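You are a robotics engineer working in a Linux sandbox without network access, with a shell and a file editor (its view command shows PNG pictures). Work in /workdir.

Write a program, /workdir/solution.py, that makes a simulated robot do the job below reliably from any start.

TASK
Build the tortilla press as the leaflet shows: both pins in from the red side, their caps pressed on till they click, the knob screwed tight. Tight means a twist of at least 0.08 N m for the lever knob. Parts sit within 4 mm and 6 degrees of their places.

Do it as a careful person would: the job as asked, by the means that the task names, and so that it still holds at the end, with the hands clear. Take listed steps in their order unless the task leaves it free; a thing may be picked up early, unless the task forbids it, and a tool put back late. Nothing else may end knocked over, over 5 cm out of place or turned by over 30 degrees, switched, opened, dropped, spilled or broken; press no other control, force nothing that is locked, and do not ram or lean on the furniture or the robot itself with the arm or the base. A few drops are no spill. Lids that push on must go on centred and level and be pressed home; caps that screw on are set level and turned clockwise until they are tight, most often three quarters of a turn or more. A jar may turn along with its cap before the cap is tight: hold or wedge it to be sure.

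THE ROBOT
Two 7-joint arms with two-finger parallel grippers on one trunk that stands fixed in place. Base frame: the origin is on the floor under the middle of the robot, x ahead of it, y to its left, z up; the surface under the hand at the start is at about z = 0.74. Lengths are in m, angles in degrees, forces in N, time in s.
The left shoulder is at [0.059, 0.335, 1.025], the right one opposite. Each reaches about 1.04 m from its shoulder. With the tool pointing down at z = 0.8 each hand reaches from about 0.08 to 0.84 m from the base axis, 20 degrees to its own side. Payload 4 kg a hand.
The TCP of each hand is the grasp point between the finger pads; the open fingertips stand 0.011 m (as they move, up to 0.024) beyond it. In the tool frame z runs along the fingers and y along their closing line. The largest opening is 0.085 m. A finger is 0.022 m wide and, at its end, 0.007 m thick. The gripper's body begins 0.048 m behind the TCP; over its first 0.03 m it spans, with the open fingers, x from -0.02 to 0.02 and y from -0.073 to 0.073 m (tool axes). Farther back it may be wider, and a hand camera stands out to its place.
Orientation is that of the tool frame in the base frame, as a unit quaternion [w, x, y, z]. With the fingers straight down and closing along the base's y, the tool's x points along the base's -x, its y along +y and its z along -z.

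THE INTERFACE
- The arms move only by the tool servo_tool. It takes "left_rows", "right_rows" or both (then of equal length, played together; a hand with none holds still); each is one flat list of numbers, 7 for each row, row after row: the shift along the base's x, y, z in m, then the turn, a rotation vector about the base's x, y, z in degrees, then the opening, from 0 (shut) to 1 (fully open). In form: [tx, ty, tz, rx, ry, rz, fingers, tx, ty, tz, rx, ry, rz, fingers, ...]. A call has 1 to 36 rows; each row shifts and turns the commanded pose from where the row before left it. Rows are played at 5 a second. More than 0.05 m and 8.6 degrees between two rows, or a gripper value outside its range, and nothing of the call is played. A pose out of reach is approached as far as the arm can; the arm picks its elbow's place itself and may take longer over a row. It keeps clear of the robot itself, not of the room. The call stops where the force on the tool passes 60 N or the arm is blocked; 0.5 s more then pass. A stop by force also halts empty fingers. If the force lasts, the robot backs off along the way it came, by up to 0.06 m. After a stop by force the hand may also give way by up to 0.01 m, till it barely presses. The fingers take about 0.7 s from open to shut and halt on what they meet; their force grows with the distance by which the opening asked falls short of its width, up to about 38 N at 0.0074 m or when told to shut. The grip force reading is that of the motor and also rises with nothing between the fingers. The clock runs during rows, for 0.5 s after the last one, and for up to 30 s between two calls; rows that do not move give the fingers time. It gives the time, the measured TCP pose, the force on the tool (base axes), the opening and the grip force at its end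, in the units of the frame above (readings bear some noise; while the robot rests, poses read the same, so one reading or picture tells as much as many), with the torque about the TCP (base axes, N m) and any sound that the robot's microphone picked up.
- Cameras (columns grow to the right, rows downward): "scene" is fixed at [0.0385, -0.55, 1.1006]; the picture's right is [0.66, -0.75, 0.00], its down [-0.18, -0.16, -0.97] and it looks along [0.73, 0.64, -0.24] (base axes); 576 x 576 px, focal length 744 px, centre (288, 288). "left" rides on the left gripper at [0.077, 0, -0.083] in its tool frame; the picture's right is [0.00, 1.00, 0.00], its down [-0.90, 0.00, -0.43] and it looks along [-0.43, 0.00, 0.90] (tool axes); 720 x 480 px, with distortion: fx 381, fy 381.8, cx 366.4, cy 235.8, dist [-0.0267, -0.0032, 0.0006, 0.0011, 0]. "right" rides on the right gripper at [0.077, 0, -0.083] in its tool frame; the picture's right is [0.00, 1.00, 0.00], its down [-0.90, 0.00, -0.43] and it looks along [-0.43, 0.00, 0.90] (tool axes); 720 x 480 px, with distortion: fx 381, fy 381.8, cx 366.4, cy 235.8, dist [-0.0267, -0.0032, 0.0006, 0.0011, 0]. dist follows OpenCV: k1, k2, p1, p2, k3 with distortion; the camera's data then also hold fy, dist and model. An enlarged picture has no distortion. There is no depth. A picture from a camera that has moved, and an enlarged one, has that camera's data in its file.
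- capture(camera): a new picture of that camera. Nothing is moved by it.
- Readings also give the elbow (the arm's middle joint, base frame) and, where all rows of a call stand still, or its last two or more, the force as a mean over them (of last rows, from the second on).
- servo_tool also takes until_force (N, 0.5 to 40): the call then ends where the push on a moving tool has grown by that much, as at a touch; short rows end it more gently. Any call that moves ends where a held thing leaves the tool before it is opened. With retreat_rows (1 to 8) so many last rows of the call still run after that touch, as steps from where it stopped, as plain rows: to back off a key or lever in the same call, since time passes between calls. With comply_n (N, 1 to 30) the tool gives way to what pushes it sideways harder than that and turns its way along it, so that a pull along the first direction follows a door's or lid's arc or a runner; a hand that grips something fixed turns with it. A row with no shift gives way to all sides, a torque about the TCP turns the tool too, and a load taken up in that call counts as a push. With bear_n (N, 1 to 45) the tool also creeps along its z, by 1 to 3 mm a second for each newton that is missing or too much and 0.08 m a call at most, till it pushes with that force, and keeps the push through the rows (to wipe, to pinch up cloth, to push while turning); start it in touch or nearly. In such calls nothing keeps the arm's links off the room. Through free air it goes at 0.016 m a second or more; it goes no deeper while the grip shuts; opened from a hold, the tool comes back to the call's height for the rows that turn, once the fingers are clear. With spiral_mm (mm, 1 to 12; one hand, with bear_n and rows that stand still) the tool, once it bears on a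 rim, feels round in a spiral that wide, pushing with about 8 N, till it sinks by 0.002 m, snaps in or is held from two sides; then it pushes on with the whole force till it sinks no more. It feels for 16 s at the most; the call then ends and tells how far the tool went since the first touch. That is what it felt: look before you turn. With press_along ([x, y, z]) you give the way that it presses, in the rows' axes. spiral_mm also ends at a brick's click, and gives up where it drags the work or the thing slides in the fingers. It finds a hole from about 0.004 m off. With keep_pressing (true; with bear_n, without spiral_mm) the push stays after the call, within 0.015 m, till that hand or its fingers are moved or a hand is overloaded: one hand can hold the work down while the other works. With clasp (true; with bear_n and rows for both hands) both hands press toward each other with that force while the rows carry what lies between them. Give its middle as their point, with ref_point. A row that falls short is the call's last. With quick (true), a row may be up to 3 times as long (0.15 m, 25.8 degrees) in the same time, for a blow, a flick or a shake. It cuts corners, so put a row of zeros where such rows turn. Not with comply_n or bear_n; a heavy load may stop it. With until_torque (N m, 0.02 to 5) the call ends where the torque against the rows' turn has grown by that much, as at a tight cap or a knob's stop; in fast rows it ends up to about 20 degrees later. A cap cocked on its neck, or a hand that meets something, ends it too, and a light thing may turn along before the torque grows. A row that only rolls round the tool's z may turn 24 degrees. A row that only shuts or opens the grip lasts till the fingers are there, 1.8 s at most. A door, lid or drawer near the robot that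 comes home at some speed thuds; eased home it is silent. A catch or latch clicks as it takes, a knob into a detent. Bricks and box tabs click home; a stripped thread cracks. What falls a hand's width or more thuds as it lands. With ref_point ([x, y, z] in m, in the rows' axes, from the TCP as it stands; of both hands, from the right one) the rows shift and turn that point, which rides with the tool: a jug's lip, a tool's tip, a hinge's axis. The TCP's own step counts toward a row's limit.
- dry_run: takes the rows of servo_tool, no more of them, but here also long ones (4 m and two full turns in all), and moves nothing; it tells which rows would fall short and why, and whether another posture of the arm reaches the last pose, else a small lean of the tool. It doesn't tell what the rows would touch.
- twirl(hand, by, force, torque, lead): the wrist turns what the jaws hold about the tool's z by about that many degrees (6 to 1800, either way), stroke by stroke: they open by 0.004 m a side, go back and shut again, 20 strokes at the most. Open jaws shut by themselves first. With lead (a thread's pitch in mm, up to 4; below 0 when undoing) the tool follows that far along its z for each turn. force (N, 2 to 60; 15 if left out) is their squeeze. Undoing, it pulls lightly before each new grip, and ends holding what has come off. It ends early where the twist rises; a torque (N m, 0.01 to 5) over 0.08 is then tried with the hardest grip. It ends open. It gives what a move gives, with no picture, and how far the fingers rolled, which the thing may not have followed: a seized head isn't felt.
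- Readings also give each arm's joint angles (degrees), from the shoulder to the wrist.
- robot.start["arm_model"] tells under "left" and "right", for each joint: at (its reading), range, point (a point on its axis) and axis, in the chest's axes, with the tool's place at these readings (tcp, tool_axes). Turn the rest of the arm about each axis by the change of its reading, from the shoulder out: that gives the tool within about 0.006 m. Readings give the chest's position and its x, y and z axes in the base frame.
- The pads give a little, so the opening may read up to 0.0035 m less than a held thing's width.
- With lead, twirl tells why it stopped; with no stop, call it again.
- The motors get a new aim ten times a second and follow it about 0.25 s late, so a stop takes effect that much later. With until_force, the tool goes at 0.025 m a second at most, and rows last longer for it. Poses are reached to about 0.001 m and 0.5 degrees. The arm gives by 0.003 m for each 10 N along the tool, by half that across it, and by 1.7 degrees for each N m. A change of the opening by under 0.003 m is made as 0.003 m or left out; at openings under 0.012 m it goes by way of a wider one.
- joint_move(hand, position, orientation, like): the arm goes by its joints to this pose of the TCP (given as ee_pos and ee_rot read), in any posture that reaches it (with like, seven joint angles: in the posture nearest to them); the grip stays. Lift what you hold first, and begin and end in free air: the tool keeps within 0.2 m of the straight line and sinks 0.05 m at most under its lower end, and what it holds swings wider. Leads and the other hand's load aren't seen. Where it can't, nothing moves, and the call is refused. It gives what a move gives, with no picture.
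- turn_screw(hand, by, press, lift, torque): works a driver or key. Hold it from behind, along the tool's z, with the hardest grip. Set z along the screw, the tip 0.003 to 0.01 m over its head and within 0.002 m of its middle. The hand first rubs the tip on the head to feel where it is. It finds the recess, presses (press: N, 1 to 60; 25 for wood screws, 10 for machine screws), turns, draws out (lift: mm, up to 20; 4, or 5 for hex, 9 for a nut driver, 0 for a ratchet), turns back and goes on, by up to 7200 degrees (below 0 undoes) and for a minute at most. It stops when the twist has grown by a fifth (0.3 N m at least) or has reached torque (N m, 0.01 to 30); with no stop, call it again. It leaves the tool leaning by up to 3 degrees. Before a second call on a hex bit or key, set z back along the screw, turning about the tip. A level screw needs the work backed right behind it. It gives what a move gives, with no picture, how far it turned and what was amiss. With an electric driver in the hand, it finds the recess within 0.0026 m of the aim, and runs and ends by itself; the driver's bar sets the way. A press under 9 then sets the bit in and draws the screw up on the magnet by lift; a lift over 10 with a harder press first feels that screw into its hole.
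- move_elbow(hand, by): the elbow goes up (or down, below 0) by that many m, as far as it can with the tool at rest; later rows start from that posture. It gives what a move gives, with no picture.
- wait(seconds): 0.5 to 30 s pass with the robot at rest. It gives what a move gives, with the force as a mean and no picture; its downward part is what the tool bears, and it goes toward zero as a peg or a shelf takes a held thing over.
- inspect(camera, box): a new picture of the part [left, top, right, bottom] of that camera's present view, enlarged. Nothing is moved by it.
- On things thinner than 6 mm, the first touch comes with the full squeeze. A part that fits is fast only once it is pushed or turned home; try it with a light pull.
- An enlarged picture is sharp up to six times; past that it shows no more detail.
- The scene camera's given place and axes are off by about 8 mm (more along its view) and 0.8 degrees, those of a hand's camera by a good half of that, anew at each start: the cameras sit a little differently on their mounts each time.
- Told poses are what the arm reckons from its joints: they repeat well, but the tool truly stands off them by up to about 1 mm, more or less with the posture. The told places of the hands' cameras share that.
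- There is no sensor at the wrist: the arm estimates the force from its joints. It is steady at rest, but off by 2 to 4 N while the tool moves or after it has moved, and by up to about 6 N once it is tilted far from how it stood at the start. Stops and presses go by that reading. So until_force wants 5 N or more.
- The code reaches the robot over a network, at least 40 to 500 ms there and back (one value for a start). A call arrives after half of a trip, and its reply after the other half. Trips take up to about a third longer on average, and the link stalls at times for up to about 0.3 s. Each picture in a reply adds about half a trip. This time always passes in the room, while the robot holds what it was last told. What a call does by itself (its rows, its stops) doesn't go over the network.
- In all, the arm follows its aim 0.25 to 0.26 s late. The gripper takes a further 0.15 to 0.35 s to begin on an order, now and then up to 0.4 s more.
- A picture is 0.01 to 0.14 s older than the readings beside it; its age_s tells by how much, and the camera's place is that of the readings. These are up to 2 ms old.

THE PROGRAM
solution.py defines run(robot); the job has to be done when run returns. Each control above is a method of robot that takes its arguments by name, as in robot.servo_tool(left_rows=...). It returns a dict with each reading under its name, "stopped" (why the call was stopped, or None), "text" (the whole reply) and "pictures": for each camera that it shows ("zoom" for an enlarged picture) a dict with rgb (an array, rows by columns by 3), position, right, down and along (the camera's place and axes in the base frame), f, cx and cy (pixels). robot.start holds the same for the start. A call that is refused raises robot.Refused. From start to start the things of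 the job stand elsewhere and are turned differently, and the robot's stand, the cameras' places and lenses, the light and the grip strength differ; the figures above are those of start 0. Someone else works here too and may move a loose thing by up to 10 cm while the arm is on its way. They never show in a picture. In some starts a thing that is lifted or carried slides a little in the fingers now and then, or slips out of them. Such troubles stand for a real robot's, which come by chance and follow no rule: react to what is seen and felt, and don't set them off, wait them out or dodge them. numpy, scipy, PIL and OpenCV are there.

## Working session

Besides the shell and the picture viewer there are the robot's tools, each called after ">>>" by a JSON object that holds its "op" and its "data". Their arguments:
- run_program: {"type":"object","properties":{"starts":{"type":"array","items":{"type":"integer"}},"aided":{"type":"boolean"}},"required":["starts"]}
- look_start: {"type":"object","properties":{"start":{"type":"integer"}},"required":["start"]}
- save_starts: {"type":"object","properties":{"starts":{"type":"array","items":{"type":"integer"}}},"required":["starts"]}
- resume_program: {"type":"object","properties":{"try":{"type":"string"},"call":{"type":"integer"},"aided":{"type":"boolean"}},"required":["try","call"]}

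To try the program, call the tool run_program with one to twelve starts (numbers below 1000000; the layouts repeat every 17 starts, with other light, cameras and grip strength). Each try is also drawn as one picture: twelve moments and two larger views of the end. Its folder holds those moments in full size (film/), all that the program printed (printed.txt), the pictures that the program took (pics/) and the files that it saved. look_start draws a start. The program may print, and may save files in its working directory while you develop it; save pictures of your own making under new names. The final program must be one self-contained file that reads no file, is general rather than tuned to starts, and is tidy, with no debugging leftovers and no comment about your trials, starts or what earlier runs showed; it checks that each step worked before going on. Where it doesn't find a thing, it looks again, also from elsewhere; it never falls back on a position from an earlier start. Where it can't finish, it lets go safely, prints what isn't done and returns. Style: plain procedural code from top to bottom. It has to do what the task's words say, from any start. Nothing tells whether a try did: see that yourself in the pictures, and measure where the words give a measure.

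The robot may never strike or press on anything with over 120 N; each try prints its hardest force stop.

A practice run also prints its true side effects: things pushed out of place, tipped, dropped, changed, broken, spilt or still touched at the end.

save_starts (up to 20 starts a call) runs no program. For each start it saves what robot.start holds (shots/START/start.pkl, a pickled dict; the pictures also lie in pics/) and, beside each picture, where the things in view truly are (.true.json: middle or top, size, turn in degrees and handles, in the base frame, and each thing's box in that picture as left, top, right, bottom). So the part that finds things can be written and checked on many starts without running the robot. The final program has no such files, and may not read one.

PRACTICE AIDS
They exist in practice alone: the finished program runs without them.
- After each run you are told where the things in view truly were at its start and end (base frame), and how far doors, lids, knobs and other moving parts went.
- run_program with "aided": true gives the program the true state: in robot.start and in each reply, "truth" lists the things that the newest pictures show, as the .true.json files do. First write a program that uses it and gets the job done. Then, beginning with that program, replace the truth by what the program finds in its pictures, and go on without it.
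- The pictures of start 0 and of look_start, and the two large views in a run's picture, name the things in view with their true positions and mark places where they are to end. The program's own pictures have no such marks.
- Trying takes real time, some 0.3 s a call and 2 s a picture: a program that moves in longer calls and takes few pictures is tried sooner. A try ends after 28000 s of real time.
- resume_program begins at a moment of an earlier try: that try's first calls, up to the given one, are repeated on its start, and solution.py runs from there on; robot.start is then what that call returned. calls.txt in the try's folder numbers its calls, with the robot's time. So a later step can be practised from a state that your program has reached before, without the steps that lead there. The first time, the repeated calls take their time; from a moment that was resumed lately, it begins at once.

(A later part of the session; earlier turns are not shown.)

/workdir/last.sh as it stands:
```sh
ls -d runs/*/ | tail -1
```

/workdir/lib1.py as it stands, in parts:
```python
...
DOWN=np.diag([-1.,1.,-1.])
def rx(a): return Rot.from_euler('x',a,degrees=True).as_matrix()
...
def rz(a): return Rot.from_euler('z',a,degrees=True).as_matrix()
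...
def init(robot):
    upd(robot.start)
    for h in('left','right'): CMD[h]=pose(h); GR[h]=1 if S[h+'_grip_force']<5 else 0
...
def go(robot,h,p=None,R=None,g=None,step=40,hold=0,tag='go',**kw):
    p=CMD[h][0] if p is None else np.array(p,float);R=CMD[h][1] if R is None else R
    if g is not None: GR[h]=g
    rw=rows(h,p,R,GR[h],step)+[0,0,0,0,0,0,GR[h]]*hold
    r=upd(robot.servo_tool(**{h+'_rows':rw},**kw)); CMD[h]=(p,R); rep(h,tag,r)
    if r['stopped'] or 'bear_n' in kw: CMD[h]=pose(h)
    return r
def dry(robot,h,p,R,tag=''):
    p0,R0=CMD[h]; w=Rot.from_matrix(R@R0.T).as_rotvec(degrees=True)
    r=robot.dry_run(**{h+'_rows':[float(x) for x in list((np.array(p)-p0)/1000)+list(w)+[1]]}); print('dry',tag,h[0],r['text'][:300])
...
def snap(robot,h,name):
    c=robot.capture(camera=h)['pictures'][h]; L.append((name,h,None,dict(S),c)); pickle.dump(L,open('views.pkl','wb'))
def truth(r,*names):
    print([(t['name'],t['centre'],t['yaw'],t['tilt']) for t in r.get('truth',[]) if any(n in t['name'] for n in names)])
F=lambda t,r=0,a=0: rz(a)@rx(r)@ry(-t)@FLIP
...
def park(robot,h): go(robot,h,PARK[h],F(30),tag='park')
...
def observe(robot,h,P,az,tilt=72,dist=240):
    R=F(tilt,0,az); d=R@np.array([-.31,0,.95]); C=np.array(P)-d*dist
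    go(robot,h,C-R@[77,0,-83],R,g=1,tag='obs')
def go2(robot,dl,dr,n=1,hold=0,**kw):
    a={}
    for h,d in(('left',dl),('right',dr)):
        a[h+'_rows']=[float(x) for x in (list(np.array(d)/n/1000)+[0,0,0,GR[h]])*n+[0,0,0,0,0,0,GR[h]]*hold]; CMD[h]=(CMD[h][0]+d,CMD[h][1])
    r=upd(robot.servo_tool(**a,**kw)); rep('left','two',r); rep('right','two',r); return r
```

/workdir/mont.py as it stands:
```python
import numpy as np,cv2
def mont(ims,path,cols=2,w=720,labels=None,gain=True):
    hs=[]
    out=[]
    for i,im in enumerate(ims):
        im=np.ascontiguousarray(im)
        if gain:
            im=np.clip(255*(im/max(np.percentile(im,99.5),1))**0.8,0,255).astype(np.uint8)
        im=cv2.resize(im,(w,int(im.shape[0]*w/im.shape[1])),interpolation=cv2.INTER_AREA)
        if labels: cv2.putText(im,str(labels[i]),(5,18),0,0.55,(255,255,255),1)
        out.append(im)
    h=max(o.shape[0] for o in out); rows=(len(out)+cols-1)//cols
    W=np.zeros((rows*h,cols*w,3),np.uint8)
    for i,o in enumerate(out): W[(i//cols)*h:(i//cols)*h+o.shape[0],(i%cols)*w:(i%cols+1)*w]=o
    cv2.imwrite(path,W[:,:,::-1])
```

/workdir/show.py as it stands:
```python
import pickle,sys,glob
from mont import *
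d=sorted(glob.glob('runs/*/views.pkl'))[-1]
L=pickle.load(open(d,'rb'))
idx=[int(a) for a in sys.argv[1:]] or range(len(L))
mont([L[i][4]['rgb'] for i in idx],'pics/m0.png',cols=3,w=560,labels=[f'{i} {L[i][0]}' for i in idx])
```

View /workdir/pics/m0.png

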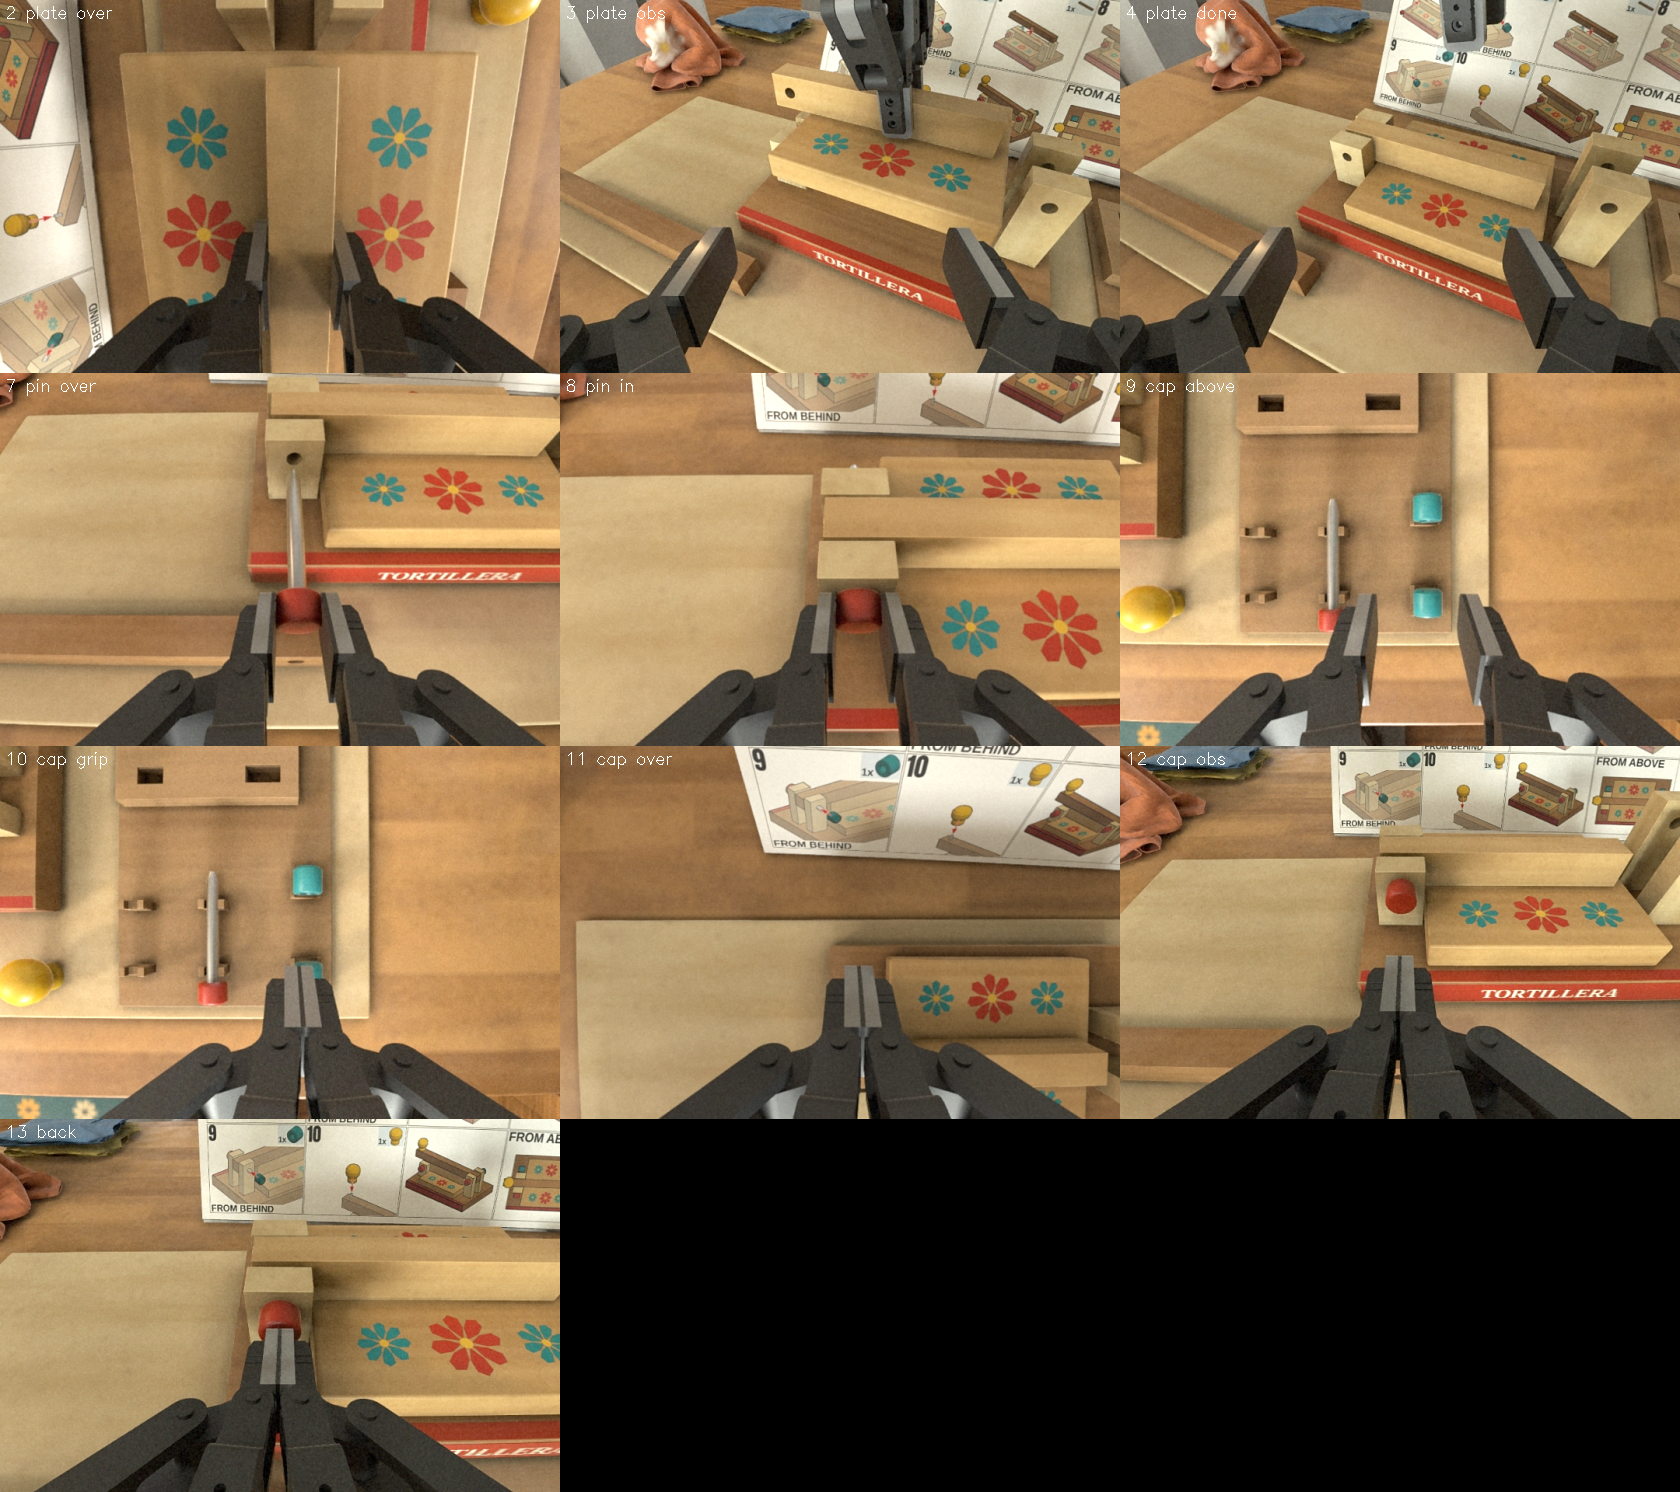

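```bash
cd /workdir
awk 'NR>108 && NR<122' runs/009_start1/calls.txt | tr '\n' ';'; sed -i "s/PARK={.*/PARK={'left':[400,520,1000],'right':[400,-520,1000]}/" lib1.py
cat lib1.py > solution.py; cat >> solution.py <<'E'
def run(robot):
    init(robot);h='left';GR['right']=1
    park(robot,'right')
    R=F(25);G=np.array([575.3+1,-241,768.])+[11.5,0,16]+[-5,0,0]
    go(robot,h,[560,0,930],R);dry(robot,h,G,R);dry(robot,h,G+[0,-36,0],R);dry(robot,h,G+[0,-36,80],R);dry(robot,h,G+[0,-36,40],F(30));dry(robot,h,G+[0,-36,40],F(25,-10))
    go(robot,h,G+[0,0,60],R,g=.4);snap(robot,h,'cap above');go(robot,h,G,step=10,until_force=8);go(robot,h,g=0);snap(robot,h,'cap grip')
    go(robot,h,G+[0,0,20],step=5);go(robot,h,G+[0,0,100]);T=G+[741-575.3,167.5+241,39.7]
    go(robot,h,[600,168,920]);go(robot,h,T+[22,0,60]);go(robot,h,T+[22,0,0],step=10,hold=2);snap(robot,h,'cap over')
    observe(robot,'right',[750,168,815],60,dist=240);snap(robot,'right','cap obs')
    R=F(70);B=np.array([666,168,807.5])-R[:,2]*24-[3,0,0]
    go(robot,'right',B+[-60,0,15],R,g=0);go(robot,'right',B+[-3,0,0],step=10);snap(robot,'right','back')
    truth(robot.capture(camera='scene'),'plate','base','pin')
    go(robot,h,T+[15,0,0],step=2);snap(robot,h,'tip')
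    for i in range(10):
        r=go2(robot,[-2,0,0],[1.5 if i>1 else 0,0,0],hold=2)
        truth(robot.capture(camera='left'),'base','pin')
        if 'click' in r['text']: break
    snap(robot,h,'on')
E
```

```text
109 210.3 s servo_tool;110 212.7 s servo_tool;111 215.6 s servo_tool;112 217.3 s servo_tool;113 217.8 s capture;114 219.6 s servo_tool;115 221.0 s servo_tool;116 221.5 s capture;117 224.7 s servo_tool;118 227.9 s servo_tool;119 228.4 s capture;120 229.9 s servo_tool;121 231.8 s servo_tool;
```

>>> {"op": "resume_program", "data": {"try": "runs/009_start1", "call": 116, "aided": true}}

```text
start 1: the program ran to its end; ended at 293 s after 47 calls; force stops 0; side effects: tp short1 is still touched; tp pin0 is still touched; picture: runs/010_start1/film.png
truly, at the start (base frame, m): press base middle [0.71, 0.07, 0.761], turned -90.0 degrees; short press post middle [0.78, -0.13, 0.785], turned -90.0 degrees; short press post middle [0.725, -0.13, 0.785], turned -90.0 degrees; tall press post middle [0.78, -0.21, 0.8], turned -90.0 degrees; tall press post middle [0.725, -0.21, 0.8], turned -90.0 degrees; press plate middle [0.725, 0.326, 0.772], turned -90.0 degrees; press lever middle [0.59, 0.282, 0.766], turned -90.0 degrees; hinge pin middle [0.61, -0.121, 0.77], turned -90.0 degrees; hinge pin middle [0.61, -0.176, 0.77], turned -90.0 degrees; pin cap middle [0.649, -0.241, 0.768], turned -90.0 degrees; pin cap middle [0.584, -0.241, 0.768], turned -90.0 degrees; lever knob middle [0.58, -0.045, 0.766], turned -90.0 degrees; parts holder middle [0.68, -0.18, 0.76], turned -90.0 degrees; press kit board middle [0.68, 0.07, 0.744], turned -90.0 degrees
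truly, at the end (base frame, m): press base middle [0.719, 0.07, 0.761], turned -94.0 degrees; short press post middle [0.702, 0.17, 0.791], turned -94.0 degrees; short press post middle [0.744, 0.166, 0.795], turned -94.0 degrees; tall press post middle [0.691, -0.026, 0.804], turned -94.0 degrees; tall press post middle [0.732, -0.029, 0.804], turned -94.0 degrees; press plate middle [0.716, 0.092, 0.802], turned -94.0 degrees; press lever middle [0.59, 0.282, 0.766], turned -90.0 degrees; hinge pin middle [0.708, 0.17, 0.81], turned -94.0 degrees; hinge pin middle [0.605, -0.093, 0.799], turned -124.0 degrees; pin cap middle [0.851, -0.256, 0.749], turned -154.0 degrees; pin cap middle [0.621, -0.132, 0.784], turned 109.0 degrees; lever knob middle [0.58, -0.045, 0.766], turned -90.0 degrees; press kit board middle [0.68, 0.07, 0.744], turned -90.0 degrees; press leaflet middle [0.96, 0.041, 0.873], turned -93.0 degrees; parts holder middle [0.657, -0.13, 0.78], turned -121.0 degrees; orange t-shirt middle [0.907, 0.555, 0.773], its own corners (two of the hem, then the upper outer ends) [[0.941, 0.457, 0.743], [0.947, 0.545, 0.741], [0.981, 0.622, 0.744], [0.813, 0.519, 0.741]], the middle of its top edge [0.867, 0.648, 0.751], 23% lying open
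8  6.5] [ 0.1 -0.   0.1] F [-13.1, -1.6, 9.5] w 0.0 31.3  
[('press base', [0.719, 0.07, 0.761], -94.0, 0), ('hinge pin', [0.702, 0.17, 0.808], -94.0, 84), ('hinge pin', [0.605, -0.093, 0.799], -124.0, 98), ('pin cap', [0.851, -0.256, 0.749], -154.0, 0), ('pin cap', [0.621, -0.132, 0.784], 109.0, 172)]
two l [751.5 167.5 823.7] err [9.9 1.4 6.8] [-0.  -1.3  0.1] F [19.9, -0.3, 0.7] w 0.0 30.7  
two r [643.4 168.  815.7] err [-7.5  4.9  6.5] [ 0.1 -0.   0.1] F [-14.8, -2.4, 9.8] w 0.0 30.5  
[('press base', [0.719, 0.07, 0.761], -94.0, 0), ('hinge pin', [0.703, 0.17, 0.808], -94.0, 83), ('hinge pin', [0.605, -0.093, 0.799], -124.0, 98), ('pin cap', [0.851, -0.256, 0.749], -154.0, 0), ('pin cap', [0.621, -0.132, 0.784], 109.0, 172)]
two l [749.5 167.5 823.7] err [11.6  1.1  7.5] [-0.  -1.5  0.1] F [21.3, 0.2, 0.8] w 0.0 30.5  
two r [644.9 168.  815.7] err [-8.3  4.8  6.4] [ 0.1 -0.   0.2] F [-14.9, -2.0, 9.6] w 0.0 30.6  
[('press base', [0.719, 0.07, 0.761], -94.0, 0), ('hinge pin', [0.704, 0.17, 0.808], -94.0, 83), ('hinge pin', [0.605, -0.093, 0.799], -124.0, 98), ('pin cap', [0.851, -0.256, 0.749], -154.0, 0), ('pin cap', [0.621, -0.132, 0.784], 109.0, 172)]
two l [747.5 167.5 823.7] err [12.5  1.2  8.8] [-0.1 -1.7  0.1] F [23.8, 0.4, 1.6] w 0.0 31.3  
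two r [646.4 168.  815.7] err [-8.7  4.9  6.4] [ 0.1 -0.   0.2] F [-16.6, -2.3, 10.4] w 0.0 30.7  
[('press base', [0.719, 0.07, 0.761], -94.0, 0), ('hinge pin', [0.705, 0.17, 0.809], -94.0, 82), ('hinge pin', [0.605, -0.093, 0.799], -124.0, 98), ('pin cap', [0.851, -0.256, 0.749], -154.0, 0), ('pin cap', [0.621, -0.132, 0.784], 109.0, 172)]
two l [745.5 167.5 823.7] err [13.9  1.2  9.1] [-0.1 -1.7  0.2] F [24.3, 0.9, 2.0] w 0.0 30.9  
two r [647.9 168.  815.7] err [-9.1  4.9  6.5] [ 0.1 -0.   0.2] F [-18.2, -3.2, 10.7] w 0.0 30.8  
[('press base', [0.719, 0.07, 0.761], -94.0, 0), ('hinge pin', [0.706, 0.17, 0.809], -94.0, 82), ('hinge pin', [0.605, -0.093, 0.799], -124.0, 98), ('pin cap', [0.851, -0.256, 0.749], -154.0, 0), ('pin cap', [0.621, -0.132, 0.784], 109.0, 172)]
two l [743.5 167.5 823.7] err [15.   1.5  9.9] [-0.1 -1.9  0.2] F [26.7, 0.5, 1.3] w 0.0 30.9  
two r [649.4 168.  815.7] err [-9.6  5.2  6.8] [ 0.1 -0.   0.2] F [-18.7, -3.4, 10.9] w 0.0 31.4  
[('press base', [0.719, 0.07, 0.761], -94.0, 0), ('hinge pin', [0.707, 0.17, 0.809], -94.0, 82), ('hinge pin', [0.605, -0.093, 0.799], -124.0, 98), ('pin cap', [0.851, -0.256, 0.749], -154.0, 0), ('pin cap', [0.621, -0.132, 0.784], 109.0, 172)]
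```

```bash
cd /workdir; cat $(sh last.sh)printed.txt | cut -c1-220 | head -22; python3 show.py
```

```text
park r [ 400. -520. 1000.] err [ 0.3 -0.6 -0.3] [-0.1 -0.  -0.1] F [0.3, 0.9, 0.5] w 0.0853 0.1  
go l [560.   0. 930.] err [0.5 1.  1. ] [0.1 0.3 0. ] F [1.3, 1.8, 0.2] w 0.0853 0.1  
dry  l every row is in reach
dry  l every row is in reach
dry  l every row is in reach
dry  l every row is in reach
dry  l every row is in reach
go l [ 582.8 -241.   844. ] err [0.7 0.7 0.5] [-0.   0.3  0.2] F [-1.3, 1.6, 0.2] w 0.034 0.1  
go l [ 582.8 -241.   784. ] err [0.6 0.4 0. ] [-0.2  0.3  0.1] F [-0.8, -0.3, 0.2] w 0.034 0.0  
go l [ 582.8 -241.   784. ] err [0.7 0.5 0.5] [-0.2  0.2  0.1] F [-0.9, 0.0, 1.3] w 0.0221 40.6  
go l [ 582.8 -241.   804. ] err [0.4 0.1 0.7] [-0.4  0.4  0.1] F [-0.2, 1.3, -2.6] w 0.0221 40.9  
go l [ 582.8 -241.   884. ] err [0.5 0.8 1.3] [-0.2  0.3 -0. ] F [-0.7, 1.3, -1.5] w 0.0221 40.5  
go l [600. 168. 920.] err [  -9.5 -232.7  -19.4] [-0.4  0.2 -0.2] F [-1.4, 1.3, -0.7] w 0.0 31.3 stopped in row 5 (left hand): the held thing left the tool; the commanded pose is now the measured one ['stopped in row 5 (
go l [770.5 167.5 883.7] err [-0.3 -0.9  1.3] [0. 0. 0.] F [-1.0, 0.2, 0.1] w 0.0 31.8  
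go l [770.5 167.5 823.7] err [-0.4  0.1  0.9] [0. 0. 0.] F [1.3, 0.7, 0.1] w 0.0 32.1  
obs r [680.6  47.9 857.3] err [ 0.2 -1.   0.7] [ 0.1  0.1 -0.4] F [0.8, -1.8, -1.4] w 0.0853 0.1  
go r [580.4 168.  830.7] err [ 0.7 -0.5  0.1] [-0.1  0.2 -0.3] F [1.4, -1.8, -0.3] w 0.0 32.8  
go r [637.4 168.  815.7] err [-5.4  5.5  7.2] [ 0.3 -0.   0.1] F [-9.8, -0.3, 9.3] w 0.0 31.3  
[('press base', [0.719, 0.07, 0.761], -94.0, 0), ('press plate', [0.723, 0.09, 0.799], -95.0, 1), ('hinge pin', [0.699, 0.169, 0.807], -95.0, 85), ('hinge pin', [0.605, -0.093, 0.799], -124.0, 98), ('pin cap', [0.851, -0
go l [763.5 167.5 823.7] err [3.6 0.2 3.2] [ 0.1 -0.6  0. ] F [8.9, 0.2, -0.3] w 0.0 31.0  
two l [761.5 167.5 823.7] err [4.  0.2 4.4] [ 0.1 -0.6  0.1] F [7.9, 0.7, 0.5] w 0.0 31.4  
two r [637.4 168.  815.7] err [-5.1  4.2  6.8] [ 0.3 -0.2  0. ] F [-10.1, -1.0, 9.3] w 0.0 31.0  
```

View /workdir/pics/m0.png

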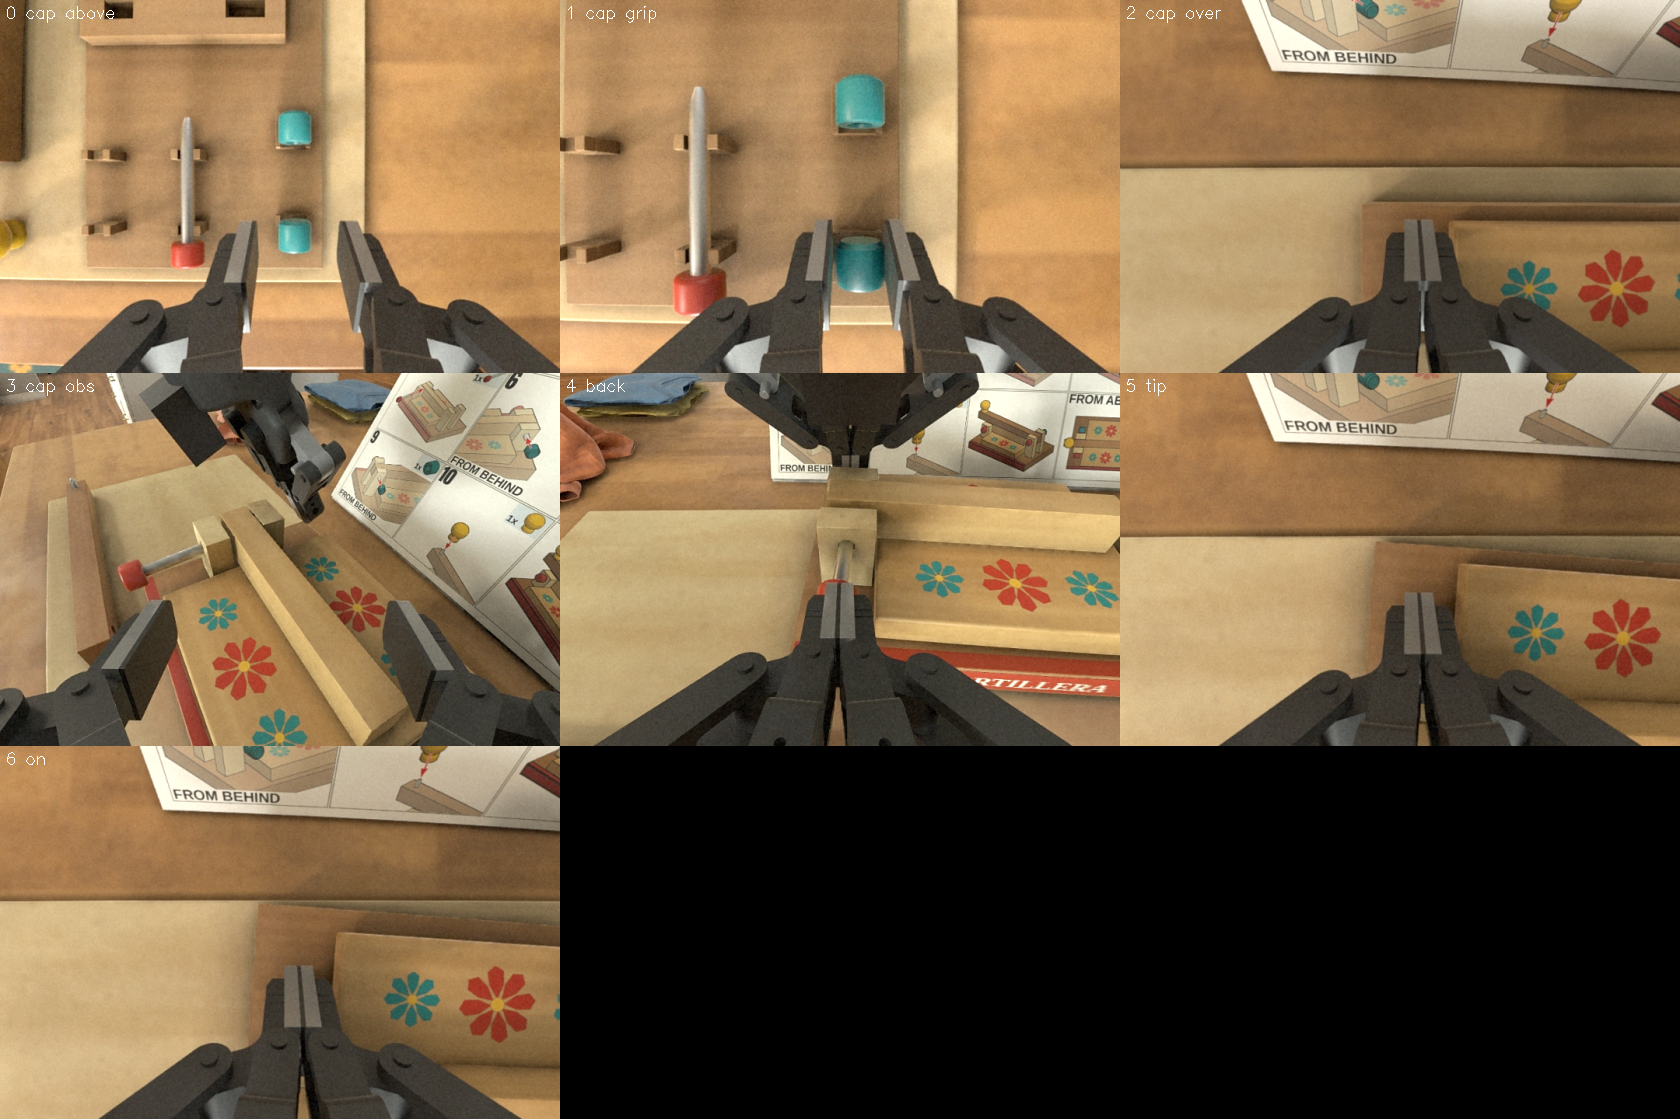

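```bash
cd /workdir
python3 -c "
import pickle
L=pickle.load(open('runs/010_start1/views.pkl','rb'))
for l in L[:5]: print(l[0],l[3]['clock'],[(t['name'][-5:],t['centre'],t['yaw'],t['tilt']) for t in l[3]['truth'] if any(n in t['name'] for n in('hinge','base','plate'))])
"; ls runs/010_start1/film; grep -n "left the tool" runs/010_start1/printed.txt | cut -c200-700; python3 -c "
from mont import *
import glob,cv2
f=sorted(glob.glob('runs/010_start1/film/*.png'))
mont([cv2.imread(p)[100:400,20:500,::-1] for p in f[:8]],'pics/m0.png',cols=4,w=420,labels=[p[-10:] for p in f])"
```

```text
cap above 229.9 [(' base', [0.711, 0.07, 0.761], -90.0, 0), ('plate', [0.713, 0.09, 0.798], -91.0, 0), ('e pin', [0.669, 0.168, 0.806], -90.0, 87), ('e pin', [0.611, -0.176, 0.77], -90.0, 90)]
cap grip 235.9 [(' base', [0.711, 0.07, 0.761], -90.0, 0), ('plate', [0.713, 0.09, 0.798], -91.0, 0), ('e pin', [0.669, 0.168, 0.806], -90.0, 87), ('e pin', [0.611, -0.176, 0.77], -90.0, 90)]
cap over 248.7 [(' base', [0.711, 0.07, 0.761], -90.0, 0), ('plate', [0.713, 0.09, 0.798], -91.0, 0), ('e pin', [0.669, 0.168, 0.806], -90.0, 87), ('e pin', [0.605, -0.093, 0.799], -124.0, 98)]
cap obs 254.7 [(' base', [0.711, 0.07, 0.761], -90.0, 0), ('plate', [0.713, 0.09, 0.798], -91.0, 0), ('e pin', [0.669, 0.168, 0.806], -90.0, 87), ('e pin', [0.605, -0.093, 0.799], -124.0, 98)]
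back 265.4 [(' base', [0.719, 0.07, 0.761], -94.0, 0), ('plate', [0.723, 0.09, 0.799], -95.0, 1), ('e pin', [0.699, 0.17, 0.807], -96.0, 85), ('e pin', [0.605, -0.093, 0.799], -124.0, 98)]
00_155s.png
01_163s.png
02_174s.png
03_197s.png
04_208s.png
05_219s.png
06_220s.png
07_234s.png
08_249s.png
09_267s.png
10_282s.png
11_293s.png
one ['stopped in row 5 (left hand): the held thing left the tool; the commanded pose is now the measured one']
```

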